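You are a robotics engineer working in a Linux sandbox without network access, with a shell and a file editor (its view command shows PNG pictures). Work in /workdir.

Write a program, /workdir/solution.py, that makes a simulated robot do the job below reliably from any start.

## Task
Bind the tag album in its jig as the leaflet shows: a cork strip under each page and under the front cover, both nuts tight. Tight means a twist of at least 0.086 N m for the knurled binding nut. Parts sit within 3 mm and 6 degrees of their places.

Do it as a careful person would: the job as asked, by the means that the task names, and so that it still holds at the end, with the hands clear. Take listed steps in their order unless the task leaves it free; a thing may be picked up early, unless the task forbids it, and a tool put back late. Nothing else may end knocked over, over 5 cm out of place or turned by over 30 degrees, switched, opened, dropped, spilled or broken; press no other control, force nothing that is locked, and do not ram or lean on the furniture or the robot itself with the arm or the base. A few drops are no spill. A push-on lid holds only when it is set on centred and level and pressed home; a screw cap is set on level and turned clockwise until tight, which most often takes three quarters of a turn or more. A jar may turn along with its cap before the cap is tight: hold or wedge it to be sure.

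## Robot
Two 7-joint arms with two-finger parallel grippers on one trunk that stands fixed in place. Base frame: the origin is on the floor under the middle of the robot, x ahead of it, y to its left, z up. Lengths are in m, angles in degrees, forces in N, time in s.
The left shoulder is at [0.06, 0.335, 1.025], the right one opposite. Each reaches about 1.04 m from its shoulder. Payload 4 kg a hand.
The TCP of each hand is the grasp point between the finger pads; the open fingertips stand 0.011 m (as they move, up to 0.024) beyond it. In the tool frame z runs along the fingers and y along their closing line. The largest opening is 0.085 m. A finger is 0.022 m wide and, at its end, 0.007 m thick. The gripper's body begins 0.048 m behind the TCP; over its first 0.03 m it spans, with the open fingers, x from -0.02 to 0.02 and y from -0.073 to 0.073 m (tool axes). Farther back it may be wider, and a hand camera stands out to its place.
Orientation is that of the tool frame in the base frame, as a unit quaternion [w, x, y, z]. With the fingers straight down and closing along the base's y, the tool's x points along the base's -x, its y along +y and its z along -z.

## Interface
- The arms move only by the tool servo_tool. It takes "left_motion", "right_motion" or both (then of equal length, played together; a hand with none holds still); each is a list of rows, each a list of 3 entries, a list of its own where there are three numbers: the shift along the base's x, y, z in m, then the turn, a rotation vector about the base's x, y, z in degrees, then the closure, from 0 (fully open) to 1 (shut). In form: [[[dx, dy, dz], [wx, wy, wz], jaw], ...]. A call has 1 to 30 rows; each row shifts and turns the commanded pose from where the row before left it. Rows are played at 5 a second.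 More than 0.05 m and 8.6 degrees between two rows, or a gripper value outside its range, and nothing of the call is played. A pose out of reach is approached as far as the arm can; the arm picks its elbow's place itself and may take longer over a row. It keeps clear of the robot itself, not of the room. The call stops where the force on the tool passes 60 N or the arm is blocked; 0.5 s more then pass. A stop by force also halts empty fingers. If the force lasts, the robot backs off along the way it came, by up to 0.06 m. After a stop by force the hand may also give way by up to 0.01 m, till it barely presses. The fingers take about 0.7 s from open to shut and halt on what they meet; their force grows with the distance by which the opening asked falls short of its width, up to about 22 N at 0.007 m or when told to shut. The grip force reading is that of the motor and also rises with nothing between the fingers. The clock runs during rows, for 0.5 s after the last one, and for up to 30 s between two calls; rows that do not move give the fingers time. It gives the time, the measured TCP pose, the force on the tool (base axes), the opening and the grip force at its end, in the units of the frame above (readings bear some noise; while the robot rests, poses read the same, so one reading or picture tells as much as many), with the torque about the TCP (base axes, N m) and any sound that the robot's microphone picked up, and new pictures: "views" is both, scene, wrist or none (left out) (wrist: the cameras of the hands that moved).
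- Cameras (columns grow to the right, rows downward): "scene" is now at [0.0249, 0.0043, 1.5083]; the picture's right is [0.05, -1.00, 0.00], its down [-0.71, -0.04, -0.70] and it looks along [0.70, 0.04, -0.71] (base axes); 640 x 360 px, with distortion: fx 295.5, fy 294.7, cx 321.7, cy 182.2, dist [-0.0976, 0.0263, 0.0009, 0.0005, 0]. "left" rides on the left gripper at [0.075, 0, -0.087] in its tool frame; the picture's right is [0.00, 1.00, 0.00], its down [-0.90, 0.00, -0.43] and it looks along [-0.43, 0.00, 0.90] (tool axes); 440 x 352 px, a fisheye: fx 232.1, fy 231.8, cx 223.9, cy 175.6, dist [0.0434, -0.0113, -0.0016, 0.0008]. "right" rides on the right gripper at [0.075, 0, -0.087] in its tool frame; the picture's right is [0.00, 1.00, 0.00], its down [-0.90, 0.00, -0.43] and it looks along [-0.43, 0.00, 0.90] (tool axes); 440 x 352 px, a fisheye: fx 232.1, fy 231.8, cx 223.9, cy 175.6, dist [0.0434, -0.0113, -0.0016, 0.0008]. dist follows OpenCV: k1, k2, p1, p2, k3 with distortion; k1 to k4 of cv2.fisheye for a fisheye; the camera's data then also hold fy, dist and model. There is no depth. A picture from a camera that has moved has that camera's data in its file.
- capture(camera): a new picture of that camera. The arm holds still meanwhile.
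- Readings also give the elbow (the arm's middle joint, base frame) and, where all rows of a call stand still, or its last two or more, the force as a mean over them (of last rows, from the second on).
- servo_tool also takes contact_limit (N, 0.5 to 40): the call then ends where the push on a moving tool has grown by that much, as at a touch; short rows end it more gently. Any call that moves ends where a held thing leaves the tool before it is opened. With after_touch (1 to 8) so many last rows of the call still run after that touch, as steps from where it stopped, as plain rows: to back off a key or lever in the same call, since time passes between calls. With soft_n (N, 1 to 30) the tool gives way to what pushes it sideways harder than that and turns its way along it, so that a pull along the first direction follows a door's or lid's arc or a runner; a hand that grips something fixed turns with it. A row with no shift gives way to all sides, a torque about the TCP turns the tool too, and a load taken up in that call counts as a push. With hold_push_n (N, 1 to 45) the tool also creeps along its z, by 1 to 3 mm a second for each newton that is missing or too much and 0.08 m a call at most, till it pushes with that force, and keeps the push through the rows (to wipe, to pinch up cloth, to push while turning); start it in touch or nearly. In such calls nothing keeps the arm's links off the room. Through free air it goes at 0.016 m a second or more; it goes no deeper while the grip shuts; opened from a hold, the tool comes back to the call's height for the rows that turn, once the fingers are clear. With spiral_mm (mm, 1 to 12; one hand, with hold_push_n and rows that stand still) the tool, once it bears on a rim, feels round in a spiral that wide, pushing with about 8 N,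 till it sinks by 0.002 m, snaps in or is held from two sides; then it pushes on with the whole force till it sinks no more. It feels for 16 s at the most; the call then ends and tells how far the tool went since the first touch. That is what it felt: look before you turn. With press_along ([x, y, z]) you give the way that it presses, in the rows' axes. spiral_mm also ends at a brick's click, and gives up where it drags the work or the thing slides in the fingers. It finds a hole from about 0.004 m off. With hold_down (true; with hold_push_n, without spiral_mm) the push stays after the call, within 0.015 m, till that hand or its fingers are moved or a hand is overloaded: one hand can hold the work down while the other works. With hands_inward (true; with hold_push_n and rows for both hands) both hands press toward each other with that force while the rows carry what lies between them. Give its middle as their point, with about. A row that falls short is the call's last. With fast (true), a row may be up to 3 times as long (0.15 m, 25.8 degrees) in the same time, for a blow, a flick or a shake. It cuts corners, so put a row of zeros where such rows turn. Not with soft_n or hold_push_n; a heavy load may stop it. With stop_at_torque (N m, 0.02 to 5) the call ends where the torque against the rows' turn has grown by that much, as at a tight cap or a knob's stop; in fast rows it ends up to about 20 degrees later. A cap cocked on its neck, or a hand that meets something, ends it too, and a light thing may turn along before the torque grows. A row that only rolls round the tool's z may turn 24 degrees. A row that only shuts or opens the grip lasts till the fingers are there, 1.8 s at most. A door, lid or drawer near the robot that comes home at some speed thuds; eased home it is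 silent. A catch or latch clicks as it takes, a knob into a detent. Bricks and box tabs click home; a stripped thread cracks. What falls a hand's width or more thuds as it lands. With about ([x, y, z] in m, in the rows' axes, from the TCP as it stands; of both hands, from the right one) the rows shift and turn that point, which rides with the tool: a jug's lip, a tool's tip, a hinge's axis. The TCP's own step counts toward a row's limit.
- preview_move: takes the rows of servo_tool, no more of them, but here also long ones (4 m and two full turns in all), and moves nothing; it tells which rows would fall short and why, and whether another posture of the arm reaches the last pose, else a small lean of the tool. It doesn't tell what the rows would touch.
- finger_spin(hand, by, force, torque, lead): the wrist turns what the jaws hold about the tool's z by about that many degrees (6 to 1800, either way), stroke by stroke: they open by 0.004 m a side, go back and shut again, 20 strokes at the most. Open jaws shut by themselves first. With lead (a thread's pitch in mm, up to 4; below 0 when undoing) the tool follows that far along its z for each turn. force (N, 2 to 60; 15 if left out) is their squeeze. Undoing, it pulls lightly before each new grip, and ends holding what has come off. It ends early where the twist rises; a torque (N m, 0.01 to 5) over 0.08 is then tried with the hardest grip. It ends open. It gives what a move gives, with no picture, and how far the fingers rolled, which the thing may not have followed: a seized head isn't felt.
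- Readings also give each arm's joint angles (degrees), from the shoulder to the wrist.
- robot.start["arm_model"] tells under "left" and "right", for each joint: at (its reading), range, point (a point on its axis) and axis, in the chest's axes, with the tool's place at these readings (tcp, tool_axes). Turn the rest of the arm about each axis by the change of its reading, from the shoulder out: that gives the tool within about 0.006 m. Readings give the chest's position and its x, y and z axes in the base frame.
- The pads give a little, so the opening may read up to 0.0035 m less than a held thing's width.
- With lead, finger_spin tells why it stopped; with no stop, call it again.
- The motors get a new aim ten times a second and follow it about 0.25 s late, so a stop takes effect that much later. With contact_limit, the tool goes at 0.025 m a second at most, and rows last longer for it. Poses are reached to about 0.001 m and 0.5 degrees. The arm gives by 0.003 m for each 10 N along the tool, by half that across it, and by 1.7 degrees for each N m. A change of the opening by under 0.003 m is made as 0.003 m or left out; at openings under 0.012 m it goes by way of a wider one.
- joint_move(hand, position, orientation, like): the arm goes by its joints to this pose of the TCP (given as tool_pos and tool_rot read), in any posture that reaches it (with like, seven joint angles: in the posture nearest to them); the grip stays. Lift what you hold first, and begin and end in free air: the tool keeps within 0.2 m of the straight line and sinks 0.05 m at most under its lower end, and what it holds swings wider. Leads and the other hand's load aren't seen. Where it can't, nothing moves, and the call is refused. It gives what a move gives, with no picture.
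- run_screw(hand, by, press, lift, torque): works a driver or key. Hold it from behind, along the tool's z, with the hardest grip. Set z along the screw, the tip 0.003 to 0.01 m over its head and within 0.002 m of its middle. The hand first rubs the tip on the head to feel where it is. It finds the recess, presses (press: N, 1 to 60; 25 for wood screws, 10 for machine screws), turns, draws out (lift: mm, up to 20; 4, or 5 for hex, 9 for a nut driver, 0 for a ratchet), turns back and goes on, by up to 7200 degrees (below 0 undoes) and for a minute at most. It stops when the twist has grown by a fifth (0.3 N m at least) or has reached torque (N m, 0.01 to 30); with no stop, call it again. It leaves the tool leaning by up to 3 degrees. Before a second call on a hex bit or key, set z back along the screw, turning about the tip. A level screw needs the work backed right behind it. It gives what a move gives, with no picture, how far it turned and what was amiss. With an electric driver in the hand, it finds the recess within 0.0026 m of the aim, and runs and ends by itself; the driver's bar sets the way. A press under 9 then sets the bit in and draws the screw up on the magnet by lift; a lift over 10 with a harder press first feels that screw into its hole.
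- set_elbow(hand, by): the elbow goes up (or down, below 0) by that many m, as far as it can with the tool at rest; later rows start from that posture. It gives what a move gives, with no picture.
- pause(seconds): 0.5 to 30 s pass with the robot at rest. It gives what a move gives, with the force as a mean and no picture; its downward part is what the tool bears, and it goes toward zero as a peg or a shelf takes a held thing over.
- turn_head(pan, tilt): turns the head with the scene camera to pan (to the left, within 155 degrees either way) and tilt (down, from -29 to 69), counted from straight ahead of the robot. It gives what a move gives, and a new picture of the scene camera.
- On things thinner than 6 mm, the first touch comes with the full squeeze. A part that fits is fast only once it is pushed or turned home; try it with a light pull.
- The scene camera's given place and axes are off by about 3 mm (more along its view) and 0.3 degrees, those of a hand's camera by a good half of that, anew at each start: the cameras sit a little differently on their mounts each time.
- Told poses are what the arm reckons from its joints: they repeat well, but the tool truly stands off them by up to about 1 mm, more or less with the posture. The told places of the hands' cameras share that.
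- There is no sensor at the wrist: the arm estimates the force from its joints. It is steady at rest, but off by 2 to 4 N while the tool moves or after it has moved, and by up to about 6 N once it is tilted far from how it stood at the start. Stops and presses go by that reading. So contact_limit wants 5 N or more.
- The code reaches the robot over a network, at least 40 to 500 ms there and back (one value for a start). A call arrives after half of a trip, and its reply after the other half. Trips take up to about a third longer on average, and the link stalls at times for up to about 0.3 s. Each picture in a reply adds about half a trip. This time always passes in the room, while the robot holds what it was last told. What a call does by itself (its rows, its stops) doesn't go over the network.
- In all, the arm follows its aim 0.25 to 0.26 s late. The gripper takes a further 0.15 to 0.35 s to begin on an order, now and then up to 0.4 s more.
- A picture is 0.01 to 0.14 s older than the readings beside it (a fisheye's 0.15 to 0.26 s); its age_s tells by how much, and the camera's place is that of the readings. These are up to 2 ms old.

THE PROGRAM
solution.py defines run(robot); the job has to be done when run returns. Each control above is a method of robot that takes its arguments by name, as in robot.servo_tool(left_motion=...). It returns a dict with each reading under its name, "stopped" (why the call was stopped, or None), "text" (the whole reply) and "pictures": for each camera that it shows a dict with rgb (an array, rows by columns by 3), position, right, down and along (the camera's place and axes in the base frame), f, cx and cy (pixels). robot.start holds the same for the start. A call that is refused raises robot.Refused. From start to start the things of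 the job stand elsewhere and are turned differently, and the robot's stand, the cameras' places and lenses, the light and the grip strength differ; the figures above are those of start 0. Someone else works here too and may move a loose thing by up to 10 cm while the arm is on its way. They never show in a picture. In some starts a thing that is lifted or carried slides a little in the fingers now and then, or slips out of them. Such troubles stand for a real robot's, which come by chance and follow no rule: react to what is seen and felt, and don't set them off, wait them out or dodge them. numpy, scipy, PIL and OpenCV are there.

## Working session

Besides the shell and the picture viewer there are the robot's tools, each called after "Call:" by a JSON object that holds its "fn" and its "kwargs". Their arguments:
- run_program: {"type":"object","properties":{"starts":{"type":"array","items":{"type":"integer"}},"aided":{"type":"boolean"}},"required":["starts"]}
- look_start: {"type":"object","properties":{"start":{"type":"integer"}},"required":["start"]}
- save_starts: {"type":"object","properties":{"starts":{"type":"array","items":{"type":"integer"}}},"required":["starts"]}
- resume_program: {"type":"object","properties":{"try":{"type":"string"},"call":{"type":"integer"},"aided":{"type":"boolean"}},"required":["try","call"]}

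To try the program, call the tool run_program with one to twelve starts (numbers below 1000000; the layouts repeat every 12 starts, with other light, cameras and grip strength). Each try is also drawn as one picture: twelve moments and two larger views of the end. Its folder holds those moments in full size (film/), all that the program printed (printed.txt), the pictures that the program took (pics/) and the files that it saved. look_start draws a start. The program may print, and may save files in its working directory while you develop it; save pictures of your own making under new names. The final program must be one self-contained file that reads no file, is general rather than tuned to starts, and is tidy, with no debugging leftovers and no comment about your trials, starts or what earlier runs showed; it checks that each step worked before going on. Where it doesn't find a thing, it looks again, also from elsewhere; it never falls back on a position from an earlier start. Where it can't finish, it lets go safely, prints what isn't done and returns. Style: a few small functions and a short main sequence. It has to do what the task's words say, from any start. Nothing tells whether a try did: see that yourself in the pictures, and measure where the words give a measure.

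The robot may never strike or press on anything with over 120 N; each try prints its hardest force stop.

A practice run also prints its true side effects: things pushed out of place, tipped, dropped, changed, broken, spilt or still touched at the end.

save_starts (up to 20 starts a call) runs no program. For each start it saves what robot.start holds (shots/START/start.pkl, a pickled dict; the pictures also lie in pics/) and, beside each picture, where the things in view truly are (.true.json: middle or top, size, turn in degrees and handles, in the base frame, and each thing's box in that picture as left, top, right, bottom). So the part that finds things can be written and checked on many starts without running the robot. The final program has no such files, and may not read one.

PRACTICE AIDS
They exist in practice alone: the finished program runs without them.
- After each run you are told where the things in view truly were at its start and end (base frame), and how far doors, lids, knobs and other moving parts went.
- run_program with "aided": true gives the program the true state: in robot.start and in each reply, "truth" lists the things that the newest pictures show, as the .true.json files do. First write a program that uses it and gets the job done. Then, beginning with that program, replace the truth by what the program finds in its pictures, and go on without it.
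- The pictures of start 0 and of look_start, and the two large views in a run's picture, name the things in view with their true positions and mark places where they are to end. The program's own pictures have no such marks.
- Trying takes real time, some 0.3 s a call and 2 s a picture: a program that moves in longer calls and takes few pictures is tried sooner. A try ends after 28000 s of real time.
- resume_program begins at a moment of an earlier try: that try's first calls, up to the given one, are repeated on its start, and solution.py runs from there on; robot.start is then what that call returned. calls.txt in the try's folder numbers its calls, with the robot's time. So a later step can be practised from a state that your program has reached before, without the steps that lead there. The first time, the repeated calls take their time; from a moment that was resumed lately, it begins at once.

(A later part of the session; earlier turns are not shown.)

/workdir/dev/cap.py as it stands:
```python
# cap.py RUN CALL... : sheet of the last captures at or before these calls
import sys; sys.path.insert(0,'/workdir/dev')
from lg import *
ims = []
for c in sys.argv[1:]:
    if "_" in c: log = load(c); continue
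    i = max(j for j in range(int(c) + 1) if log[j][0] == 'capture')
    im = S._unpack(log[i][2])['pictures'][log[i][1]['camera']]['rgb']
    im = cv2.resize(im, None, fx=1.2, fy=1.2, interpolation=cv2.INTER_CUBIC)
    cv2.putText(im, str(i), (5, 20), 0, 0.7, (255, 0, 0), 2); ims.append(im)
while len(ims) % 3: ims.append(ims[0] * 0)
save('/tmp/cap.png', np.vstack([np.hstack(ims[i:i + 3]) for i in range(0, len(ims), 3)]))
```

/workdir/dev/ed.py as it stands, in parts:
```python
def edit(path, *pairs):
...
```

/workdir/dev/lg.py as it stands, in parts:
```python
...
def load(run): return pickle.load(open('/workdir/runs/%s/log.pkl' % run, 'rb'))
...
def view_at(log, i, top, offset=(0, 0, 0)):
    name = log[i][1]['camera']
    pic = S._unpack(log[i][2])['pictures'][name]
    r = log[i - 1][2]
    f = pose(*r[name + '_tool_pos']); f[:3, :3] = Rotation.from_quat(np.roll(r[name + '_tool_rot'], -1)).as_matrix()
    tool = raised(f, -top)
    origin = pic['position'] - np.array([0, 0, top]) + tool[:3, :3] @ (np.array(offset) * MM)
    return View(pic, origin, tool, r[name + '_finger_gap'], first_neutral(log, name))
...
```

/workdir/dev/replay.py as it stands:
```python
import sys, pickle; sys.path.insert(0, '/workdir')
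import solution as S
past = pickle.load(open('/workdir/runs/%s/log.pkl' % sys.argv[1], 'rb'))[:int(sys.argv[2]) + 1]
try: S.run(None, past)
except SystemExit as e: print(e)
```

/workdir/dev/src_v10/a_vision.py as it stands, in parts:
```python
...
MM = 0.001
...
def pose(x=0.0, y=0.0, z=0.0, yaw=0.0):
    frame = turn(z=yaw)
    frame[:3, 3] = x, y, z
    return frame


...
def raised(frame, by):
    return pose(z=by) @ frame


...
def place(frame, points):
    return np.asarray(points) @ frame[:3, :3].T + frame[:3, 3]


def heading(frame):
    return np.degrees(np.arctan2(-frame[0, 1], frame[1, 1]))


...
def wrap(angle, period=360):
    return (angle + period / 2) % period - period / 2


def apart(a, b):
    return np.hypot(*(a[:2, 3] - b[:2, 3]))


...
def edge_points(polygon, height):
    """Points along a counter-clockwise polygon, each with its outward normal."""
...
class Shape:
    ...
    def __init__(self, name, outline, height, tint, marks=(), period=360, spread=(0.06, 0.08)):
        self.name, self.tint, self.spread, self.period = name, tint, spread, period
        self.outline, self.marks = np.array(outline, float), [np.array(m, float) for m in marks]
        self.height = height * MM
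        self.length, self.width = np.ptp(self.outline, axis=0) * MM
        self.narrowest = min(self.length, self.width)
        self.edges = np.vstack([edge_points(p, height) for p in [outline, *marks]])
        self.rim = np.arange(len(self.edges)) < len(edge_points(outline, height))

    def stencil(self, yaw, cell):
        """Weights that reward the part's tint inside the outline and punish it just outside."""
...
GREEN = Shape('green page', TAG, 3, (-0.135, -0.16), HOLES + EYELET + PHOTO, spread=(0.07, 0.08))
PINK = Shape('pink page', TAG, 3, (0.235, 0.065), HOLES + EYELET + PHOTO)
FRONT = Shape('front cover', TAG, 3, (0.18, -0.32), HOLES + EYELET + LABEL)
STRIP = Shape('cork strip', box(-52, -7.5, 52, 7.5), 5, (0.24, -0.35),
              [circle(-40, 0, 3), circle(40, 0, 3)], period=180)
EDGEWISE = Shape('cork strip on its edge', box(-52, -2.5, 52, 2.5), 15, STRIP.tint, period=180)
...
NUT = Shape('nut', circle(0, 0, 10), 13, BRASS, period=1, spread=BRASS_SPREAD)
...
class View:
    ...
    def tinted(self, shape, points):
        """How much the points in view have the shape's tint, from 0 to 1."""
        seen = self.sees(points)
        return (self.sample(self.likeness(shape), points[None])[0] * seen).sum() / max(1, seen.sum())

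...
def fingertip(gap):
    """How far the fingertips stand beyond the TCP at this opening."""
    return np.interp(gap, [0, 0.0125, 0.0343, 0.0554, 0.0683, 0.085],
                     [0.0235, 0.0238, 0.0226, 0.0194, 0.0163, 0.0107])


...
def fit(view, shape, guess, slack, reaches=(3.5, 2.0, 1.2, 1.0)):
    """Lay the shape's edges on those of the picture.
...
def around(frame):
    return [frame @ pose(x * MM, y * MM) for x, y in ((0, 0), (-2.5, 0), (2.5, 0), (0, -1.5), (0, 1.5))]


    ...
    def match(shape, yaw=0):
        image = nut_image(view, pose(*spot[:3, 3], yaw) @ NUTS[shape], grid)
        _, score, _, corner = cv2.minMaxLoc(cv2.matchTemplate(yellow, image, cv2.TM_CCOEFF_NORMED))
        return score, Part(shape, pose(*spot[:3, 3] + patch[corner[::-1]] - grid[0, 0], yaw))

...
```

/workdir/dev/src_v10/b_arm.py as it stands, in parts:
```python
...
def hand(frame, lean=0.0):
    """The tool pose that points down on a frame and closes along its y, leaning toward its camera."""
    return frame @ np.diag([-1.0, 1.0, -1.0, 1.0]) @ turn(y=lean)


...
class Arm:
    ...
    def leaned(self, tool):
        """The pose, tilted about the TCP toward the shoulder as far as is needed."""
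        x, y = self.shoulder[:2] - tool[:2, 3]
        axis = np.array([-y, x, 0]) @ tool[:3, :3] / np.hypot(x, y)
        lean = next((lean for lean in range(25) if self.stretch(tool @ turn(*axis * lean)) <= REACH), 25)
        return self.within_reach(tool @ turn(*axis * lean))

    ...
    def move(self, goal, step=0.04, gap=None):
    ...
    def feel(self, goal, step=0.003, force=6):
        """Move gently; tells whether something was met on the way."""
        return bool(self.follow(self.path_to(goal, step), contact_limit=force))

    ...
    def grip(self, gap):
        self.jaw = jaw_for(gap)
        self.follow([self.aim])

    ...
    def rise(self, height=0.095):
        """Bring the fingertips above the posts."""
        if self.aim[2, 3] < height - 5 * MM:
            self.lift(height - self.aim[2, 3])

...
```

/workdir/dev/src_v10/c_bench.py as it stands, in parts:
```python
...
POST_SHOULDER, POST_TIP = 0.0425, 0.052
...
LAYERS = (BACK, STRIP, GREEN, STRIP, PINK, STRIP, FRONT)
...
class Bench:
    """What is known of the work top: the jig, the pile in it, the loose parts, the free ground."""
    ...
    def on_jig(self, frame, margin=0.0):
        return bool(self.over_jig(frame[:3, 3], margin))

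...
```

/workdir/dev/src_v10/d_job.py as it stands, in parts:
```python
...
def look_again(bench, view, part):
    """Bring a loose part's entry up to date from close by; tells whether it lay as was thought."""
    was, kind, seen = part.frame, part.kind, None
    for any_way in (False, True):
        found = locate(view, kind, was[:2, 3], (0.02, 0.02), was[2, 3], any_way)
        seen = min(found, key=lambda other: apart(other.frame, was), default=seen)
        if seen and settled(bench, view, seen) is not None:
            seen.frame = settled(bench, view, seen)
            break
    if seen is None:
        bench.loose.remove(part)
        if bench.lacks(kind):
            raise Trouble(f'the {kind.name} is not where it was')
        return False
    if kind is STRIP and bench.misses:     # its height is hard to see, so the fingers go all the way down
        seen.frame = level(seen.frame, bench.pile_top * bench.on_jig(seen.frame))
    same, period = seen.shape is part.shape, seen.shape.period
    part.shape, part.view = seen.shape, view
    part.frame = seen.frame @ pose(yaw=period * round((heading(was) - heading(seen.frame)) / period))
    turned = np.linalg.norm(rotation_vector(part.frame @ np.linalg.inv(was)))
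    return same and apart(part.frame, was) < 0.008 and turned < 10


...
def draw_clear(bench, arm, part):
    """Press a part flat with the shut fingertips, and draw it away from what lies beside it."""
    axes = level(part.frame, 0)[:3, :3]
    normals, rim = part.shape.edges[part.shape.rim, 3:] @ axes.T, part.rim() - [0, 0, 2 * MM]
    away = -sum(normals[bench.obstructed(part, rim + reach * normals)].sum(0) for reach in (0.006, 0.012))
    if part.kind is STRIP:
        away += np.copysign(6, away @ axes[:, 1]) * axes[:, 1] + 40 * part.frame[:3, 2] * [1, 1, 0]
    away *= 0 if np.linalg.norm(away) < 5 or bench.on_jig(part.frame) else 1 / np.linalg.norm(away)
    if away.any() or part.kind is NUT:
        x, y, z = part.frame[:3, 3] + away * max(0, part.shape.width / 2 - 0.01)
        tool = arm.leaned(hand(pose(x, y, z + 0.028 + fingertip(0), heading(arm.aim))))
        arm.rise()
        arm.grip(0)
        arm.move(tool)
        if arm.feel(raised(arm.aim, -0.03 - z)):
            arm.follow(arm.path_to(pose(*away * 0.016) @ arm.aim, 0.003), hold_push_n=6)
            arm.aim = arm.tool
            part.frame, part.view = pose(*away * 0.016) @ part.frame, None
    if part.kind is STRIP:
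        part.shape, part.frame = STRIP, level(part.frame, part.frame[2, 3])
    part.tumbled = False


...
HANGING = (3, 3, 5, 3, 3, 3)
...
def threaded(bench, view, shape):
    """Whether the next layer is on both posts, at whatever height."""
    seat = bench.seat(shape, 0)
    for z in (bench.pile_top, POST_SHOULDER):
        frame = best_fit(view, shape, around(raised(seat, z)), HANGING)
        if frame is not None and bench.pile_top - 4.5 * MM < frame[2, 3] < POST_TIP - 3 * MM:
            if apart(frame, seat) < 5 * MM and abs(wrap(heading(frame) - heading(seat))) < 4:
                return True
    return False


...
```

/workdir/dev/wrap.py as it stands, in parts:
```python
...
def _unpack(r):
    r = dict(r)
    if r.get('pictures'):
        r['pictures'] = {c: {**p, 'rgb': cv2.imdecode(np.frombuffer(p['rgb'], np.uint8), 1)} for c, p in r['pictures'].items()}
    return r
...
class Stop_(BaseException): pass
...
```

Call:
{"fn": "run_program", "kwargs": {"starts": [0,2,6,9,10,4], "aided": true}}

```text
start 0: the program ran to its end; ended at 1029 s after 593 calls; force stops 0; side effects: album jig was pushed out of place; picture: runs/034_start0/film.png
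truly, at the start (base frame, m): cork strip middle [0.734, -0.166, 0.812], turned -3.0 degrees; green page middle [0.715, 0.359, 0.814], turned 175.0 degrees; cork strip middle [0.731, -0.211, 0.812], turned -3.0 degrees; pink page middle [0.699, 0.19, 0.814], turned 175.0 degrees; cork strip middle [0.728, -0.256, 0.812], turned -3.0 degrees; brown front cover middle [0.707, 0.274, 0.811], turned 175.0 degrees; knurled binding nut middle [0.633, 0.112, 0.806], turned -16.0 degrees; knurled binding nut middle [0.64, 0.043, 0.806], turned -64.0 degrees; page rest middle [0.707, 0.274, 0.805], turned -95.0 degrees; blue back cover middle [0.725, 0.01, 0.835], turned -90.0 degrees; binding jig middle [0.725, 0.01, 0.811], turned -90.0 degrees
truly, at the end (base frame, m): cork strip middle [0.666, -0.019, 0.823], turned -91.0 degrees; green page middle [0.646, -0.008, 0.829], turned -91.0 degrees; cork strip middle [0.666, -0.019, 0.831], turned 89.0 degrees; pink page middle [0.647, -0.009, 0.837], turned -91.0 degrees; cork strip middle [0.666, -0.019, 0.839], turned 89.0 degrees; brown front cover middle [0.646, -0.009, 0.843], turned -91.0 degrees; knurled binding nut middle [0.633, 0.112, 0.806], turned -16.0 degrees; knurled binding nut middle [0.638, -0.123, 0.806], turned -64.0 degrees; blue back cover middle [0.647, -0.009, 0.835], turned -91.0 degrees; binding jig middle [0.647, -0.009, 0.811], turned -91.0 degrees; strip rest middle [0.731, -0.211, 0.805], turned -93.0 degrees; album leaflet middle [0.89, 0.047, 0.94], turned -90.0 degrees; page rest middle [0.707, 0.274, 0.805], turned -95.0 degrees; sheet of pink paper middle [0.47, -0.63, 0.76], its own corners [[0.366, -0.555, 0.76], [0.374, -0.715, 0.76], [0.574, -0.705, 0.76], [0.566, -0.545, 0.76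]], 100% lying open; middle left small parts cabinet drawer middle [0.825, -0.605, 0.897], slid to 0.0 (shut 0.0, open 0.125); top left small parts cabinet drawer middle [0.825, -0.605, 0.994], slid to 0.0 (shut 0.0, open 0.125)
truly, parts that move: middle left small parts cabinet drawer slides from 0 (shut) to 125 (open) mm: 0 at the start, 0 to 0 on the way, 0 at the end; top left small parts cabinet drawer slides from 0 (shut) to 125 (open) mm: 0 at the start, 0 to 0 on the way, 0 at the end; bottom left small parts cabinet drawer slides from 0 (shut) to 125 (open) mm: 0 at the start, 0 to 0 on the way, 0 at the end; right low cupboard door turns from 0 (shut) to 108 (open) degrees: 0 at the start, 0 to 0 on the way, 0 at the end; left low cupboard door turns from 0 (shut) to 108 (open) degrees: 0 at the start, 0 to 0 on the way, 0 at the end
Trouble: sabotage.
Trouble: sabotage.
Trouble: the fingers did not get round the green page.
Trouble: sabotage.
Trouble: sabotage.
stopped for development

start 2: the program ran to its end; ended at 872 s after 538 calls; force stops 0; side effects: album jig was pushed out of place; picture: runs/034_start2/film.png
truly, at the start (base frame, m): cork strip middle [0.664, -0.132, 0.812], turned 13.0 degrees; green page middle [0.706, 0.376, 0.814], turned 172.0 degrees; cork strip middle [0.674, -0.176, 0.812], turned 13.0 degrees; pink page middle [0.682, 0.208, 0.814], turned 172.0 degrees; cork strip middle [0.685, -0.219, 0.812], turned 13.0 degrees; brown front cover middle [0.694, 0.292, 0.811], turned 172.0 degrees; knurled binding nut middle [0.636, -0.062, 0.806], turned -64.0 degrees; knurled binding nut middle [0.656, 0.031, 0.806], turned -81.0 degrees; strip rest middle [0.674, -0.176, 0.805], turned -77.0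 degrees; blue back cover middle [0.725, 0.01, 0.835], turned -90.0 degrees; page rest middle [0.694, 0.292, 0.805], turned -98.0 degrees; sheet of pink paper middle [0.47, -0.63, 0.76], its own corners [[0.366, -0.555, 0.76], [0.374, -0.715, 0.76], [0.574, -0.705, 0.76], [0.566, -0.545, 0.76]], 100% lying open; binding jig middle [0.725, 0.01, 0.811], turned -90.0 degrees; top left small parts cabinet drawer middle [0.825, -0.605, 0.994], slid to 0.0 (shut 0.0, open 0.125)
truly, at the end (base frame, m): cork strip middle [0.666, -0.015, 0.823], turned 90.0 degrees; green page middle [0.646, -0.006, 0.829], turned -90.0 degrees; cork strip middle [0.666, -0.016, 0.831], turned 90.0 degrees; pink page middle [0.646, -0.006, 0.837], turned -89.0 degrees; cork strip middle [0.666, -0.016, 0.839], turned 90.0 degrees; brown front cover middle [0.647, -0.006, 0.843], turned -90.0 degrees; knurled binding nut middle [0.61, 0.113, 0.806], turned -64.0 degrees; knurled binding nut middle [0.608, -0.255, 0.806], turned -110.0 degrees; blue back cover middle [0.646, -0.006, 0.835], turned -90.0 degrees; binding jig middle [0.646, -0.006, 0.811], turned -90.0 degrees; strip rest middle [0.674, -0.176, 0.805], turned -77.0 degrees; album leaflet middle [0.874, 0.019, 0.94], turned -91.0 degrees; page rest middle [0.694, 0.292, 0.805], turned -98.0 degrees; sheet of pink paper middle [0.47, -0.63, 0.76], its own corners [[0.366, -0.555, 0.76], [0.374, -0.715, 0.76], [0.574, -0.705, 0.76], [0.566, -0.545, 0.76]], 100% lying open; middle left small parts cabinet drawer middle [0.825, -0.605, 0.897], slid to 0.0 (shut 0.0, open 0.125); top left small parts cabinet drawer middle [0.825, -0.605, 0.994], slid to 0.0 (shut 0.0, open 0.125)
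truly, parts that move: top left small parts cabinet drawer slides from 0 (shut) to 125 (open) mm: 0 at the start, 0 to 0 on the way, 0 at the end; middle left small parts cabinet drawer slides from 0 (shut) to 125 (open) mm: 0 at the start, 0 to 0 on the way, 0 at the end; bottom left small parts cabinet drawer slides from 0 (shut) to 125 (open) mm: 0 at the start, 0 to 0 on the way, 0 at the end; right low cupboard door turns from 0 (shut) to 108 (open) degrees: 0 at the start, 0 to 0 on the way, 0 at the end; left low cupboard door turns from 0 (shut) to 108 (open) degrees: 0 at the start, 0 to 0 on the way, 0 at the end
Trouble: sabotage.
Trouble: sabotage.
Trouble: sabotage.
stopped for development

start 6: the program ran to its end; ended at 775 s after 487 calls; force stops 0; side effects: album jig was pushed out of place; picture: runs/034_start6/film.png
truly, at the start (base frame, m): cork strip middle [0.73, -0.16, 0.812], turned -13.0 degrees; green page middle [0.753, 0.354, 0.814], turned 167.0 degrees; cork strip middle [0.72, -0.203, 0.812], turned -13.0 degrees; pink page middle [0.714, 0.189, 0.814], turned 167.0 degrees; cork strip middle [0.71, -0.247, 0.812], turned -13.0 degrees; brown front cover middle [0.733, 0.272, 0.811], turned 167.0 degrees; knurled binding nut middle [0.684, 0.087, 0.806], turned -87.0 degrees; knurled binding nut middle [0.678, -0.089, 0.806], turned -102.0 degrees
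truly, at the end (base frame, m): cork strip middle [0.685, -0.018, 0.823], turned 89.0 degrees; green page middle [0.666, -0.008, 0.829], turned -91.0 degrees; cork strip middle [0.685, -0.019, 0.831], turned 89.0 degrees; pink page middle [0.666, -0.009, 0.837], turned -91.0 degrees; cork strip middle [0.686, -0.019, 0.839], turned 89.0 degrees; brown front cover middle [0.666, -0.008, 0.843], turned -91.0 degrees; knurled binding nut middle [0.682, 0.116, 0.806], turned -88.0 degrees; knurled binding nut middle [0.77, -0.102, 0.806], turned -104.0 degrees; blue back cover middle [0.666, -0.009, 0.835], turned -91.0 degrees; binding jig middle [0.665, -0.009, 0.811], turned -90.0 degrees; strip rest middle [0.72, -0.204, 0.805], turned -103.0 degrees; album leaflet middle [0.921, 0.021, 0.94], turned -93.0 degrees; page rest middle [0.733, 0.272, 0.805], turned -103.0 degrees; sheet of pink paper middle [0.52, -0.63, 0.76], its own corners [[0.416, -0.555, 0.76], [0.424, -0.715, 0.76], [0.624, -0.705, 0.76], [0.616, -0.545, 0.76]], 100% lying open; middle left small parts cabinet drawer middle [0.875, -0.605, 0.897], slid to 0.0 (shut 0.0, open 0.125); top left small parts cabinet drawer middle [0.875, -0.605, 0.994], slid to 0.0 (shut 0.0, open 0.125)
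truly, parts that move: middle left small parts cabinet drawer slides from 0 (shut) to 125 (open) mm: 0 at the start, 0 to 0 on the way, 0 at the end; top left small parts cabinet drawer slides from 0 (shut) to 125 (open) mm: 0 at the start, 0 to 0 on the way, 0 at the end; right low cupboard door turns from 0 (shut) to 108 (open) degrees: 0 at the start, 0 to 0 on the way, 0 at the end; left low cupboard door turns from 0 (shut) to 108 (open) degrees: 0 at the start, 0 to 0 on the way, 0 at the end
Trouble: the nut is not where it was.
Trouble: sabotage.
Trouble: sabotage.
stopped for development

start 9: the program ran to its end; ended at 1223 s after 729 calls; force stops 0; side effects: none; picture: runs/034_start9/film.png
truly, at the start (base frame, m): cork strip middle [0.625, -0.15, 0.812], turned -14.0 degrees; green page middle [0.628, 0.338, 0.814], turned 174.0 degrees; cork strip middle [0.614, -0.194, 0.812], turned -14.0 degrees; pink page middle [0.609, 0.169, 0.814], turned 174.0 degrees; cork strip middle [0.603, -0.237, 0.812], turned -14.0 degrees; brown front cover middle [0.619, 0.253, 0.811], turned 174.0 degrees; knurled binding nut middle [0.596, 0.045, 0.806], turned 40.0 degrees; knurled binding nut middle [0.588, -0.022, 0.806], turned 123.0 degrees; strip rest middle [0.614, -0.194, 0.805], turned -104.0 degrees; blue back cover middle [0.675, 0.01, 0.835], turned -90.0 degrees; binding jig middle [0.675, 0.01, 0.811], turned -90.0 degrees; page rest middle [0.619, 0.253, 0.805], turned -96.0 degrees; album leaflet middle [0.826, -0.004, 0.94], turned -94.0 degrees
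truly, at the end (base frame, m): cork strip middle [0.655, -0.025, 0.824], turned 74.0 degrees; green page middle [0.644, 0.002, 0.83], turned -91.0 degrees; cork strip middle [0.664, -0.009, 0.832], turned 89.0 degrees; pink page middle [0.644, 0.001, 0.838], turned -91.0 degrees; cork strip middle [0.664, -0.009, 0.84], turned 90.0 degrees; brown front cover middle [0.644, 0.002, 0.844], turned -91.0 degrees; knurled binding nut middle [0.559, -0.092, 0.806], turned 6.0 degrees; knurled binding nut middle [0.558, -0.022, 0.806], turned 123.0 degrees; blue back cover middle [0.644, 0.001, 0.835], turned -90.0 degrees; binding jig middle [0.643, 0.002, 0.811], turned -90.0 degrees; strip rest middle [0.614, -0.195, 0.805], turned -105.0 degrees; album leaflet middle [0.826, -0.004, 0.94], turned -94.0 degrees; page rest middle [0.619, 0.253, 0.805], turned -96.0 degrees; middle left small parts cabinet drawer middle [0.775, -0.604, 0.897], slid to 0.0 (shut 0.0, open 0.125); top left small parts cabinet drawer middle [0.775, -0.604, 0.994], slid to 0.0 (shut 0.0, open 0.125); bottom left small parts cabinet drawer middle [0.775, -0.604, 0.8], slid to 0.0 (shut 0.0, open 0.125)
truly, parts that move: top left small parts cabinet drawer slides from 0 (shut) to 125 (open) mm: 0 at the start, 0 to 0 on the way, 0 at the end; middle left small parts cabinet drawer slides from 0 (shut) to 125 (open) mm: 0 at the start, 0 to 0 on the way, 0 at the end; bottom left small parts cabinet drawer slides from 0 (shut) to 125 (open) mm: 0 at the start, 0 to 0 on the way, 0 at the end; right low cupboard door turns from 0 (shut) to 108 (open) degrees: 0 at the start, 0 to 0 on the way, 0 at the end
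Trouble: the fingers did not get round the nut.
Trouble: sabotage.
Trouble: sabotage.
Trouble: sabotage.
Trouble: sabotage.
Trouble: the fingers did not get round the cork strip.
Trouble: sabotage.
stopped for development

start 10: the program ran to its end; ended at 1269 s after 628 calls; force stops 0; side effects: album jig was pushed out of place; picture: runs/034_start10/film.png
truly, at the start (base frame, m): cork strip middle [0.705, -0.164, 0.812], turned 6.0 degrees; green page middle [0.754, 0.32, 0.814], turned 175.0 degrees; cork strip middle [0.71, -0.208, 0.812], turned 6.0 degrees; pink page middle [0.74, 0.151, 0.814], turned 175.0 degrees; cork strip middle [0.714, -0.253, 0.812], turned 6.0 degrees; brown front cover middle [0.747, 0.235, 0.811], turned 175.0 degrees; knurled binding nut middle [0.699, -0.073, 0.806], turned -102.0 degrees; knurled binding nut middle [0.671, -0.006, 0.806], turned -99.0 degrees; blue back cover middle [0.775, 0.01, 0.835], turned -90.0 degrees
truly, at the end (base frame, m): cork strip middle [0.686, -0.02, 0.823], turned 89.0 degrees; green page middle [0.665, -0.01, 0.829], turned -91.0 degrees; cork strip middle [0.685, -0.02, 0.831], turned 89.0 degrees; pink page middle [0.665, -0.01, 0.837], turned -91.0 degrees; cork strip middle [0.685, -0.02, 0.839], turned 89.0 degrees; brown front cover middle [0.666, -0.009, 0.843], turned -91.0 degrees; knurled binding nut middle [0.658, -0.12, 0.806], turned -102.0 degrees; knurled binding nut middle [0.655, 0.109, 0.806], turned -103.0 degrees; blue back cover middle [0.665, -0.01, 0.835], turned -91.0 degrees; binding jig middle [0.666, -0.011, 0.811], turned -91.0 degrees; strip rest middle [0.71, -0.208, 0.805], turned -84.0 degrees; album leaflet middle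 [0.929, -0.009, 0.94], turned -86.0 degrees; page rest middle [0.748, 0.235, 0.805], turned -95.0 degrees; sheet of pink paper middle [0.52, -0.63, 0.76], its own corners [[0.416, -0.555, 0.76], [0.424, -0.715, 0.76], [0.624, -0.705, 0.76], [0.616, -0.545, 0.76]], 100% lying open; middle left small parts cabinet drawer middle [0.875, -0.605, 0.897], slid to 0.0 (shut 0.0, open 0.125); top left small parts cabinet drawer middle [0.875, -0.605, 0.994], slid to 0.0 (shut 0.0, open 0.125)
truly, parts that move: middle left small parts cabinet drawer slides from 0 (shut) to 125 (open) mm: 0 at the start, 0 to 0 on the way, 0 at the end; top left small parts cabinet drawer slides from 0 (shut) to 125 (open) mm: 0 at the start, 0 to 0 on the way, 0 at the end; right low cupboard door turns from 0 (shut) to 108 (open) degrees: 0 at the start, 0 to 0 on the way, 0 at the end; left low cupboard door turns from 0 (shut) to 108 (open) degrees: 0 at the start, 0 to 0 on the way, 0 at the end; bottom left small parts cabinet drawer slides from 0 (shut) to 125 (open) mm: 0 at the start, 0 to 0 on the way, 0 at the end
Trouble: sabotage.
Trouble: the fingers did not get round the cork strip.
Trouble: sabotage.
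Trouble: the pink page slipped out of the fingers.
Trouble: sabotage.
Trouble: the front cover slipped out of the fingers.
stopped for development

start 4: the program ran to its end; ended at 1161 s after 805 calls; force stops 0; side effects: none; picture: runs/034_start4/film.png
truly, at the start (base frame, m): cork strip middle [0.657, -0.173, 0.812], turned 5.0 degrees; green page middle [0.691, 0.327, 0.814], turned 174.0 degrees; cork strip middle [0.661, -0.218, 0.812], turned 5.0 degrees; pink page middle [0.674, 0.158, 0.814], turned 174.0 degrees; cork strip middle [0.665, -0.263, 0.812], turned 5.0 degrees; brown front cover middle [0.682, 0.242, 0.811], turned 174.0 degrees; knurled binding nut middle [0.647, 0.011, 0.806], turned -88.0 degrees; knurled binding nut middle [0.647, -0.028, 0.806], turned -38.0 degrees; blue back cover middle [0.725, -0.04, 0.835], turned -90.0 degrees; binding jig middle [0.725, -0.04, 0.811], turned -90.0 degrees
truly, at the end (base frame, m): cork strip middle [0.737, -0.061, 0.829], turned 87.0 degrees; green page middle [0.691, 0.327, 0.814], turned 174.0 degrees; cork strip middle [0.661, -0.218, 0.812], turned 5.0 degrees; pink page middle [0.674, 0.158, 0.814], turned 174.0 degrees; cork strip middle [0.665, -0.263, 0.812], turned 5.0 degrees; brown front cover middle [0.682, 0.242, 0.811], turned 174.0 degrees; knurled binding nut middle [0.612, 0.1, 0.806], turned -88.0 degrees; knurled binding nut middle [0.607, -0.131, 0.806], turned -38.0 degrees; strip rest middle [0.661, -0.218, 0.805], turned -85.0 degrees; page rest middle [0.682, 0.242, 0.805], turned -96.0 degrees; blue back cover middle [0.729, -0.039, 0.835], turned -90.0 degrees; binding jig middle [0.729, -0.039, 0.811], turned -90.0 degrees;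 album leaflet middle [0.879, -0.024, 0.94], turned -88.0 degrees; sheet of pink paper middle [0.47, -0.68, 0.76], its own corners [[0.366, -0.605, 0.76], [0.374, -0.765, 0.76], [0.574, -0.755, 0.76], [0.566, -0.595, 0.76]], 100% lying open; middle left small parts cabinet drawer middle [0.825, -0.654, 0.897], slid to 0.0 (shut 0.0, open 0.125)
truly, parts that move: middle left small parts cabinet drawer slides from 0 (shut) to 125 (open) mm: 0 at the start, 0 to 0 on the way, 0 at the end; top left small parts cabinet drawer slides from 0 (shut) to 125 (open) mm: 0 at the start, 0 to 0 on the way, 0 at the end; right low cupboard door turns from 0 (shut) to 108 (open) degrees: 0 at the start, 0 to 0 on the way, 0 at the end; left low cupboard door turns from 0 (shut) to 108 (open) degrees: 0 at the start, 0 to 0 on the way, 0 at the end
Trouble: sabotage.
Trouble: the cork strip is not where it was.
Trouble: the way for the jig does not come clear.
Trouble: the way for the jig does not come clear.
Trouble: the way for the jig does not come clear.
Trouble: the way for the jig does not come clear.
Trouble: the way for the jig does not come clear.
Trouble: the way for the jig does not come clear.
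Trouble: the way for the jig does not come clear.
Trouble: the fingers did not get round the cork strip.
Trouble: the way for the jig does not come clear.
Trouble: the way for the jig does not come clear.
Not done: adding a cork strip; adding a green page; adding a cork strip; adding a pink page; adding a cork strip; adding a front cover; tightening the left nut; tightening the right nut; tightening the left nut.
```

```bash
cd /workdir; grep -n "SABOT\|TROUBLE\|STEP add" runs/034_start9/trace.txt | cut -c1-140; a=$(grep -m1 "SABOTAGE cork" runs/034_start9/trace.txt | sed 's/#\([0-9]*\).*/\1/'); awk -v a=$a '{n=$1; gsub(/#/,"",n); if (n+0>=a && n+0<=a+75) print}' runs/034_start9/trace.txt | cut -c1-170; echo; a=$(grep -m1 "SABOTAGE cork" runs/034_start4/trace.txt | sed 's/#\([0-9]*\).*/\1/'); awk -v a=$a '{n=$1; gsub(/#/,"",n); if (n+0>=a && n+0<=a+110) print}' runs/034_start4/trace.txt | grep -v "take False" | cut -c1-170
```

```text
33:#83 144s TROUBLE the fingers did not get round the nut
68:#171 SABOTAGE cork strip u0.83 at [656.7 -28.4 68.3 y-105.27 t0.11]
69:#173 280s TROUBLE sabotage
85:#205 351s attempt STEP add_layer ['cork strip'] True
94:#222 SABOTAGE green page u0.84 at [640.8 59.8 67.8 y-107.25 t0.11]
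95:#224 383s TROUBLE sabotage
136:#309 539s attempt STEP add_layer ['green page'] True
164:#354 617s attempt STEP add_layer ['cork strip'] True
173:#371 SABOTAGE pink page u0.79 at [636.8 35.3 67.5 y-109.54 t0.11]
174:#373 648s TROUBLE sabotage
212:#456 778s attempt STEP add_layer ['pink page'] True
220:#473 SABOTAGE cork strip u0.77 at [647.5 -65.7 67.6 y-116.40 t0.41]
221:#475 808s TROUBLE sabotage
234:#512 866s TROUBLE the fingers did not get round the cork strip
287:#618 1032s attempt STEP add_layer ['cork strip'] True
296:#635 SABOTAGE front cover u0.86 at [639.5 36.2 67.8 y-103.65 t0.16]
297:#637 1065s TROUBLE sabotage
343:#729 1223s attempt STEP add_layer ['front cover'] True
#171 SABOTAGE cork strip u0.83 at [656.7 -28.4 68.3 y-105.27 t0.11]
#173 280s TROUBLE sabotage
#173 280s let_go 
#187 297s survey jig [642.7 1.6 0.0 y-90.39 t0.00] fro[619 253 8 y173 t0] gre[628 338 8 y173 t0] pin[609 169 9 y172 t1] cor[602 -238 6 y166 t0] cor[613 -193 7 y165 t0] co
#190 314s threaded True cork strip q0.76
#192 321s feel right True off [0.03 -0.16 -3.60 | 0.16 0.16 0.02] F [0.4, 0.6, 1.4]
#193 326s rub 1.5 off [-0.07 -0.26 0.10 | -0.08 -0.24 0.02] F [0.6, 0.3, 1.9]
#194 328s feel right False off [0.03 -0.16 -3.40 | -0.08 -0.40 0.02] F [-1.7, -0.8, 4.8]
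#195 333s rub 2.0 off [-0.07 -0.26 -0.10 | -0.08 -0.40 0.02] F [-1.4, -0.5, 3.5]
#196 334s feel right False off [-0.07 -0.26 -3.40 | -0.08 -0.40 0.02] F [-1.9, -0.8, 5.1]
#197 339s rub 2.5 off [-0.07 -0.66 -0.10 | 0.08 -0.41 0.02] F [-1.7, -1.2, 3.2]
#198 340s feel right False off [-0.07 -0.66 -3.40 | -0.08 -0.40 0.02] F [-2.2, -1.5, 4.4]
#199 346s rub 3.0 off [-0.18 -0.76 -0.30 | 0.08 -0.41 0.02] F [-0.7, -0.5, 3.6]
#200 347s feel right False off [-0.18 -0.76 -3.70 | 0.08 -0.41 0.02] F [-1.2, -0.7, 5.0]
#200 347s work_down z 20.70 floor 17.0 goal 20.3
#201 348s press_down 
#205 351s threaded True cork strip q0.73
#205 351s attempt STEP add_layer ['cork strip'] True
#210 359s threaded False green page q0.51
#210 359s on_posts back cover q0.93 [642.9 1.8 16.7 y-90.55 t0.03] true 643 2 17 y-90 t0
#210 359s on_posts cork strip q0.67 None 
#214 365s look_again True green page [628.8 337.9 10.0 y173.40 t0.00] true 628 338 10 y174 t0 q1.00
#214 365s inspect True left [0. 0. 0.] blocked 0
#216 369s feel left False off [-0.34 0.08 0.66 | 0.11 -0.12 0.16] F [0.1, 0.2, 1.3]
#217 371s feel left False off [-0.72 0.23 0.46 | 0.11 -0.12 0.16] F [1.2, -1.7, 1.4]
#220 374s take True left [0. 0. 0.] gap 0.0559
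#222 SABOTAGE green page u0.84 at [640.8 59.8 67.8 y-107.25 t0.11]
#224 383s TROUBLE sabotage
#224 383s let_go 
#238 399s survey jig [642.9 1.8 0.0 y-90.55 t0.00] fro[619 253 9 y173 t0] gre[639 59 25 y-107 t5] pin[609 169 8 y173 t0] cor[602 -238 7 y164 t0] cor[613 -194 7 y165 t0] n
#242 415s threaded False green page q0.45
#246 424s look_again True green page [640.4 59.6 23.1 y-107.86 t4.81] true 640 60 18 y-108 t5 q1.00
#246 424s inspect True left [1.8e+02 0.0e+00 1.0e-02] blocked 0

#133 SABOTAGE cork strip u0.92 at [665.4 -34.0 67.4 y82.87 t0.16]
#135 239s TROUBLE sabotage
#135 239s let_go 
#149 260s survey jig [647.0 -12.5 0.0 y-90.45 t0.00] fro[682 242 8 y173 t0] gre[690 327 10 y174 t1] pin[673 158 8 y174 t0] cor[660 -218 7 y4 t0] cor[664 -263 7 y4 t0] cor
#152 276s threaded False cork strip q0.59
#156 281s TROUBLE the cork strip is not where it was
#156 281s let_go 
#170 300s survey jig [647.0 -12.5 0.0 y-90.45 t0.00] fro[682 243 7 y174 t0] gre[690 327 10 y174 t1] pin[674 157 9 y174 t1] cor[664 -263 8 y4 t0] cor[660 -218 7 y4 t0] cor
#173 316s threaded False cork strip q0.50
#177 320s look_again False cork strip on its edge [657.1 -48.0 5.1 y89.29 t1.13] true 658 -34 20 y90 t90 q1.00
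#177 320s draw_clear tool [661.4 -43.0 87.7 y-89.68 t0.16] F [0.6, -0.7, 0.3]
#177 320s inspect False right [180.   0.   0.] blocked 30
#181 325s look_again False cork strip on its edge [657.6 -45.3 8.1 y89.31 t0.15] true 658 -34 20 y90 t90 q1.00
#181 325s draw_clear tool [657.1 -48.3 87.6 y-90.49 t0.11] F [1.2, 0.0, -0.1]
#181 325s inspect False right [1.8e+02 0.0e+00 4.0e-02] blocked 30
#185 329s look_again False cork strip on its edge [657.5 -45.9 7.1 y89.50 t0.12] true 658 -34 20 y90 t90 q1.00
#185 329s draw_clear tool [657.7 -45.6 88.0 y-90.49 t0.11] F [0.5, -0.2, 1.2]
#185 329s inspect False right [180.   0.   0.] blocked 30
#189 333s look_again False cork strip on its edge [657.1 -47.2 6.4 y89.15 t2.04] true 658 -34 20 y90 t90 q1.00
#189 333s draw_clear tool [657.7 -45.3 87.9 y-90.49 t0.11] F [1.0, -0.9, -0.7]
#189 333s inspect False right [180.   0.   0.] blocked 30
#193 337s look_again False cork strip on its edge [657.4 -35.9 7.3 y89.33 t1.71] true 658 -34 20 y90 t90 q1.00
#193 337s draw_clear tool [657.0 -47.2 88.2 y-90.97 t0.16] F [1.3, 0.0, 0.5]
#193 337s inspect False right [1.8e+02 0.0e+00 4.0e-02] blocked 30
#197 341s look_again False cork strip on its edge [657.3 -51.5 3.0 y89.15 t1.23] true 658 -34 20 y90 t90 q1.00
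#197 341s draw_clear tool [657.4 -36.1 88.0 y-90.65 t0.00] F [-0.6, -0.4, 0.3]
#197 341s inspect False right [180.   0.   0.] blocked 30
#201 345s look_again False cork strip on its edge [657.4 -46.4 5.7 y89.29 t1.64] true 658 -34 20 y90 t90 q1.00
#201 345s draw_clear tool [657.2 -51.5 88.4 y-90.65 t0.11] F [0.8, 0.5, -0.4]
#201 345s inspect False right [1.8e+02 0.0e+00 4.0e-02] blocked 30
#205 349s look_again False cork strip on its edge [657.8 -47.8 5.8 y89.63 t1.77] true 658 -34 20 y90 t90 q1.00
#205 349s draw_clear tool [657.5 -46.5 87.8 y-90.65 t0.00] F [1.0, -1.0, -1.2]
#205 349s inspect False right [180.   0.   0.] blocked 30
#209 353s look_again False cork strip on its edge [657.3 -49.6 4.1 y89.73 t2.04] true 658 -34 20 y90 t90 q0.97
#209 353s draw_clear tool [658.1 -47.6 87.7 y-90.65 t0.16] F [-0.2, -0.9, 0.2]
#209 353s inspect False right [1.8e+02 0.0e+00 4.0e-02] blocked 24
#213 358s look_again False cork strip on its edge [657.8 -44.3 10.0 y89.19 t0.00] true 658 -34 20 y90 t90 q0.99
#213 358s draw_clear tool [657.1 -49.7 88.2 y-90.65 t0.00] F [0.1, -0.2, 0.3]
#213 358s inspect False right [1.8e+02 0.0e+00 4.0e-02] blocked 15
#217 362s look_again False cork strip on its edge [657.7 -41.5 10.0 y89.34 t0.00] true 658 -34 20 y90 t90 q1.00
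#217 362s draw_clear tool [657.7 -44.4 88.4 y-90.65 t0.00] F [0.2, -1.0, -0.3]
#217 362s inspect False right [1.8e+02 0.0e+00 4.0e-02] blocked 15
#221 366s look_again False cork strip on its edge [657.3 -44.7 9.2 y89.69 t1.80] true 658 -34 20 y90 t90 q0.97
#221 366s draw_clear tool [658.1 -41.7 88.0 y-90.65 t0.00] F [0.9, -0.5, -0.6]
#221 366s inspect False right [1.8e+02 0.0e+00 4.0e-02] blocked 30
#221 366s TROUBLE the way for the jig does not come clear
#221 366s let_go 
#236 386s survey jig [647.0 -12.5 0.0 y-90.45 t0.00] fro[682 242 8 y173 t0] gre[690 327 9 y174 t0] pin[674 157 9 y174 t1] cor[659 -219 6 y4 t0] cor[664 -263 7 y4 t0] cor[
#239 407s threaded False cork strip q0.62
#243 412s look_again False cork strip on its edge [657.6 -46.1 7.6 y89.33 t0.58] true 658 -34 20 y90 t90 q0.94
#243 412s draw_clear tool [659.2 -42.5 88.2 y-90.97 t0.11] F [1.1, 0.3, 0.8]
#243 412s inspect False right [180.   0.   0.] blocked 30
```

```bash
cd /workdir; python3 dev/cap.py 034_start9 190 205 210 034_start4 152 156 177
```

```text
(no output)
```

View /tmp/cap.png

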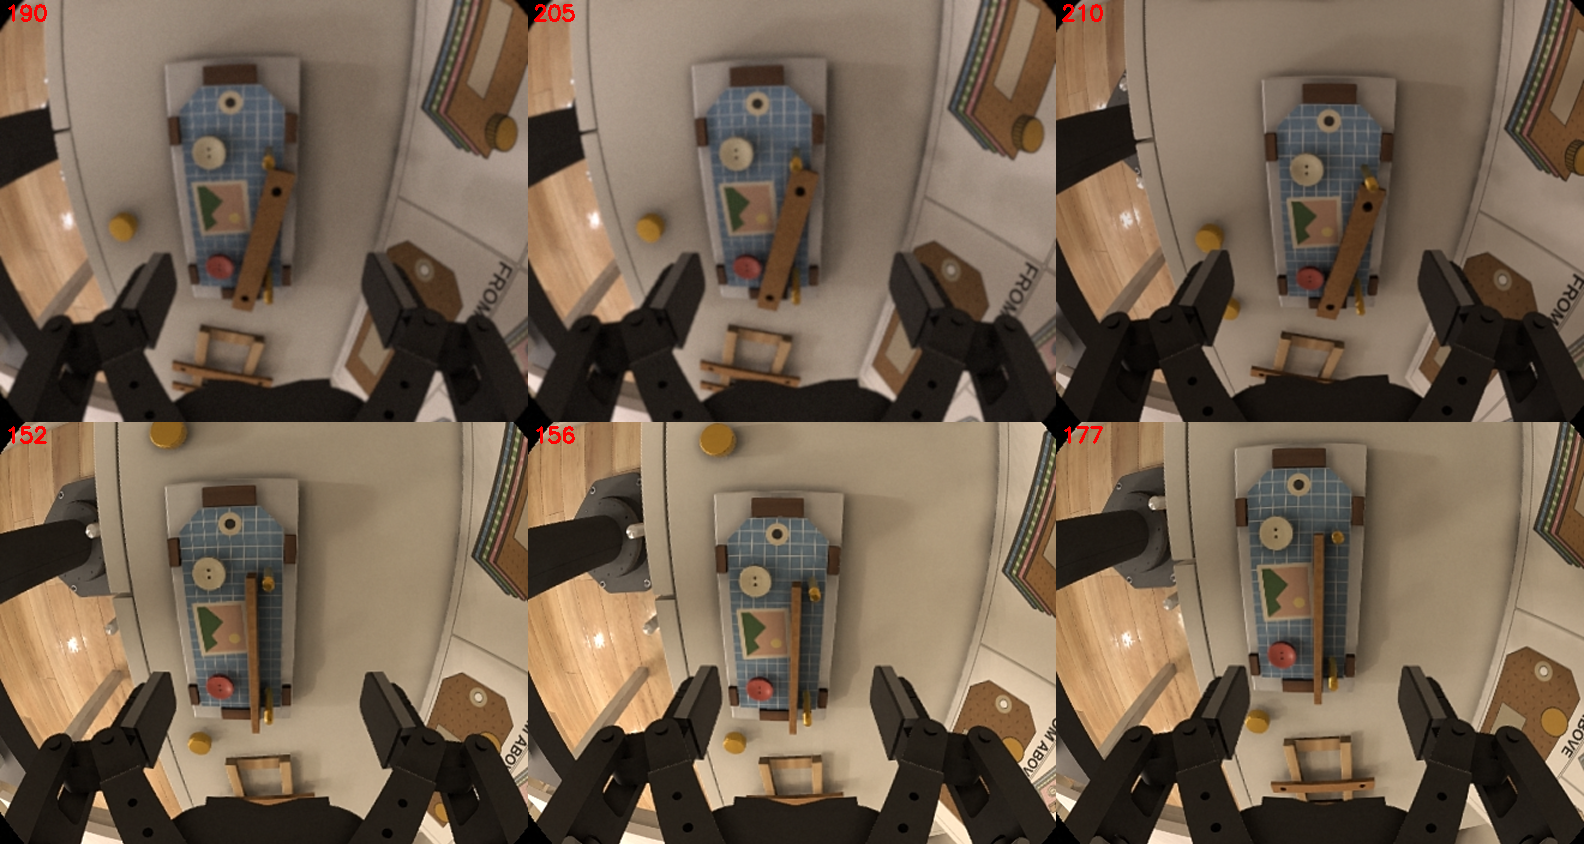

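```bash
cd /workdir; cat > dev/t26.py <<'EOF'
# the check that a layer is on the posts, on logged views
import sys, re, glob; sys.path.insert(0,'/workdir/dev')
from lg import *
from multiprocessing import Pool
SH = {'green page': GREEN, 'pink page': PINK, 'front cover': FRONT, 'cork strip': STRIP}
class R: start = None
def work(run):
    log = load(run); rows = []; cal = {}; R.start = S._unpack(log[0][2]); b = Bench(R)
    for line in open('/workdir/runs/%s/trace.txt' % run):
        m = re.match(r'#(\d+) \d+s tune_camera (\w+) top ([\d.]+) offset \[(.*?)\] jig \[(\S+) (\S+) \S+ y(\S+)', line)
        if m: cal[m[2]] = float(m[3]), [float(x) for x in m[4].split()]; b.jig = pose(float(m[5])*MM, float(m[6])*MM, 0, float(m[7]))
        m = re.match(r'#(\d+) \d+s on_posts (back cover|green page|pink page|front cover) q\S+ \[(\S+) (\S+) \S+ y(\S+)', line)
        if m: b.jig = pose(float(m[3])*MM, float(m[4])*MM, 0, float(m[5]))
        if 'STEP add_layer' in line and 'True' in line: b.pile.append((LAYERS[len(b.pile)], b.pile_top))
        m = re.match(r'#(\d+) \d+s threaded (True|False) (.*) q(\S+)', line)
        if m:
            i = max(j for j in range(int(m[1]) + 1) if log[j][0] == 'capture'); v = view_at(log, i, *cal[log[i][1]['camera']]); shape = SH[m[3]]
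            if sys.argv[1] == 'check':
                r = threaded(b, v, shape)
                if str(r) != m[2]: rows.append((run, i, shape.name, m[2], r))
                continue
            if m[2] == 'False': continue
            seat = b.seat(shape, 0)
            for z in (b.pile_top, POST_SHOULDER):
                f, q = max((fit(v, shape, g, HANGING) for g in around(raised(seat, z))), key=lambda r: r[1])
                if q > .7 and apart(f, seat) < 5*MM: break
            inside = shape.edges[shape.rim, :3] - min(4 * MM, shape.width / 2) * shape.edges[shape.rim, 3:]
            quad = [v.tinted(shape, place(f, inside[(inside[:,0]*sx > 0) & (inside[:,1]*sy > 0)])) for sx in (1,-1) for sy in (1,-1)]
            rows.append((shape.name, run, i, q, v.tinted(shape, place(f, inside)), min(quad)))
    return rows
if __name__ == '__main__':
    runs = sorted(p.split('/')[-2] for g in ('028', '029', '030', '034') for p in glob.glob('/workdir/runs/%s_*/log.pkl' % g))
    with Pool(2) as p: rows = sum(p.map(work, runs), [])
    if sys.argv[1] == 'check': print(*rows, sep='\n'); sys.exit()
    for k in SH:
        a = np.array([r[3:] for r in rows if r[0] == k]); print(k, len(a)); print(np.percentile(a, [0, 2, 5, 50, 100], axis=0).round(2))
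        print([(r[1], r[2], *np.round(r[3:], 2).tolist()) for r in sorted((r for r in rows if r[0] == k), key=lambda r: r[4])[:4]])
EOF
time python3 dev/t26.py stats
```

```text
green page 32
[[0.95 0.52 0.37]
 [0.96 0.52 0.38]
 [0.96 0.53 0.39]
 [0.98 0.56 0.43]
 [0.99 0.63 0.53]]
[('029_start0', 263, 0.98, 0.52, 0.4), ('028_start38', 224, 0.98, 0.53, 0.43), ('034_start0', 320, 0.97, 0.53, 0.4), ('030_start8', 348, 0.98, 0.53, 0.4)]
pink page 32
[[0.96 0.56 0.42]
 [0.96 0.57 0.45]
 [0.96 0.57 0.47]
 [0.97 0.6  0.53]
 [0.99 0.65 0.59]]
[('034_start0', 457, 0.99, 0.56, 0.47), ('030_start5', 625, 0.98, 0.57, 0.42), ('029_start0', 354, 0.97, 0.57, 0.48), ('030_start10', 425, 0.97, 0.57, 0.52)]
front cover 32
[[0.93 0.52 0.41]
 [0.94 0.53 0.43]
 [0.94 0.54 0.45]
 [0.95 0.6  0.53]
 [0.98 0.71 0.69]]
[('029_start8', 606, 0.94, 0.52, 0.49), ('034_start0', 593, 0.96, 0.54, 0.49), ('030_start8', 615, 0.95, 0.54, 0.5), ('028_start36', 339, 0.95, 0.54, 0.47)]
cork strip 101
[[0.72 0.28 0.06]
 [0.84 0.44 0.38]
 [0.85 0.47 0.39]
 [0.91 0.57 0.51]
 [0.97 0.71 0.69]]
[('034_start9', 190, 0.79, 0.28, 0.15), ('034_start9', 205, 0.72, 0.29, 0.06), ('029_start0', 451, 0.9, 0.44, 0.39), ('030_start10', 352, 0.97, 0.45, 0.43)]
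real	0m15.032s
user	0m26.683s
sys	0m0.851s
```

```bash
cd /workdir; cat > /tmp/e.py <<'EOF'
import sys; sys.path.insert(0,'/workdir/dev')
from ed import edit
edit('src/a_vision.py',
 ('''        self.rim = np.arange(len(self.edges)) < len(edge_points(outline, height))
''', '''        self.rim = np.arange(len(self.edges)) < len(edge_points(outline, height))
        self.border = self.edges[self.rim, :3] - min(4 * MM, self.width / 2) * self.edges[self.rim, 3:]
'''),
 ('''    inside = shape.edges[shape.rim, :3] - min(4 * MM, shape.width / 2) * shape.edges[shape.rim, 3:]
    return frame if share > least and view.tinted(shape, place(frame, inside)) > 0.25 else None
''', '''    return frame if share > least and view.tinted(shape, place(frame, shape.border)) > 0.25 else None
'''))
edit('src/d_job.py',
 ('''            if apart(frame, seat) < 5 * MM and abs(wrap(heading(frame) - heading(seat))) < 4:
''', '''            whole = all(view.tinted(shape, quarter) > 0.25 for quarter in np.array_split(place(frame, shape.border), 4))
            if whole and apart(frame, seat) < 5 * MM and abs(wrap(heading(frame) - heading(seat))) < 4:
'''),
 ('''    if kind is STRIP and bench.misses:     # its height is hard to see, so the fingers go all the way down
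        seen.frame''', '''    if seen.shape is EDGEWISE or (kind is STRIP and bench.misses):     # its height is hard to see: take the lowest
        seen.frame'''),
 ('''    away *= 0 if np.linalg.norm(away) < 5 or bench.on_jig(part.frame) else 1 / np.linalg.norm(away)
    if away.any() or part.kind is NUT:
        x, y, z = part.frame[:3, 3] + away * max(0, part.shape.width / 2 - 0.01)
        tool = arm.leaned(hand(pose(x, y, z + 0.028 + fingertip(0), heading(arm.aim))))
        arm.rise()
        arm.grip(0)
        arm.move(tool)
        if arm.feel(raised(arm.aim, -0.03 - z)):
''', '''    stays = np.linalg.norm(away) < 5 or (bench.on_jig(part.frame) and not (part.kind is STRIP and part.unsteady))
    away *= 0 if stays else 1 / np.linalg.norm(away)
    if away.any() or part.kind is NUT:
        x, y, z = part.frame[:3, 3] + away * max(0, part.shape.width / 2 - 0.01)
        z = max(z + 0.028, POST_TIP + 4 * MM)
        arm.rise()
        arm.grip(0)
        arm.move(arm.leaned(hand(pose(x, y, z + fingertip(0), heading(arm.aim)))))
        if arm.feel(raised(arm.aim, -z - 2 * MM)):
'''))
EOF
python3 /tmp/e.py; cat > dev/scenario.py <<'EOF'
_add0 = add_layer
def add_layer(bench, shape):
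    if len(bench.pile) >= 2: raise Stop_()
    return _add0(bench, shape)
EOF
dev/build.sh "" runs/034_start4 135; python3 dev/t26.py check; python3 dev/replay.py 034_start4 135 | tail -3
```

```text
Trouble: sabotage.
#135 239s let_go 
replay ended
multiprocessing.pool.RemoteTraceback: 
"""
Traceback (most recent call last):
  File "/workdir/dev/t26.py", line 19, in work
    r = threaded(b, v, shape)
  File "/workdir/solution.py", line 1524, in new
    T_('#%d %.0fs %s' % (len(_rec.log) - 1, _rec.clock, name), show(r, *a, **k))
                             ^^^^^^^^
AttributeError: 'NoneType' object has no attribute 'log'
"""

The above exception was the direct cause of the following exception:

Traceback (most recent call last):
  File "/workdir/dev/t26.py", line 33, in <module>
    with Pool(2) as p: rows = sum(p.map(work, runs), [])
                                  ~~~~~^^^^^^^^^^^^
AttributeError: 'NoneType' object has no attribute 'log'
```

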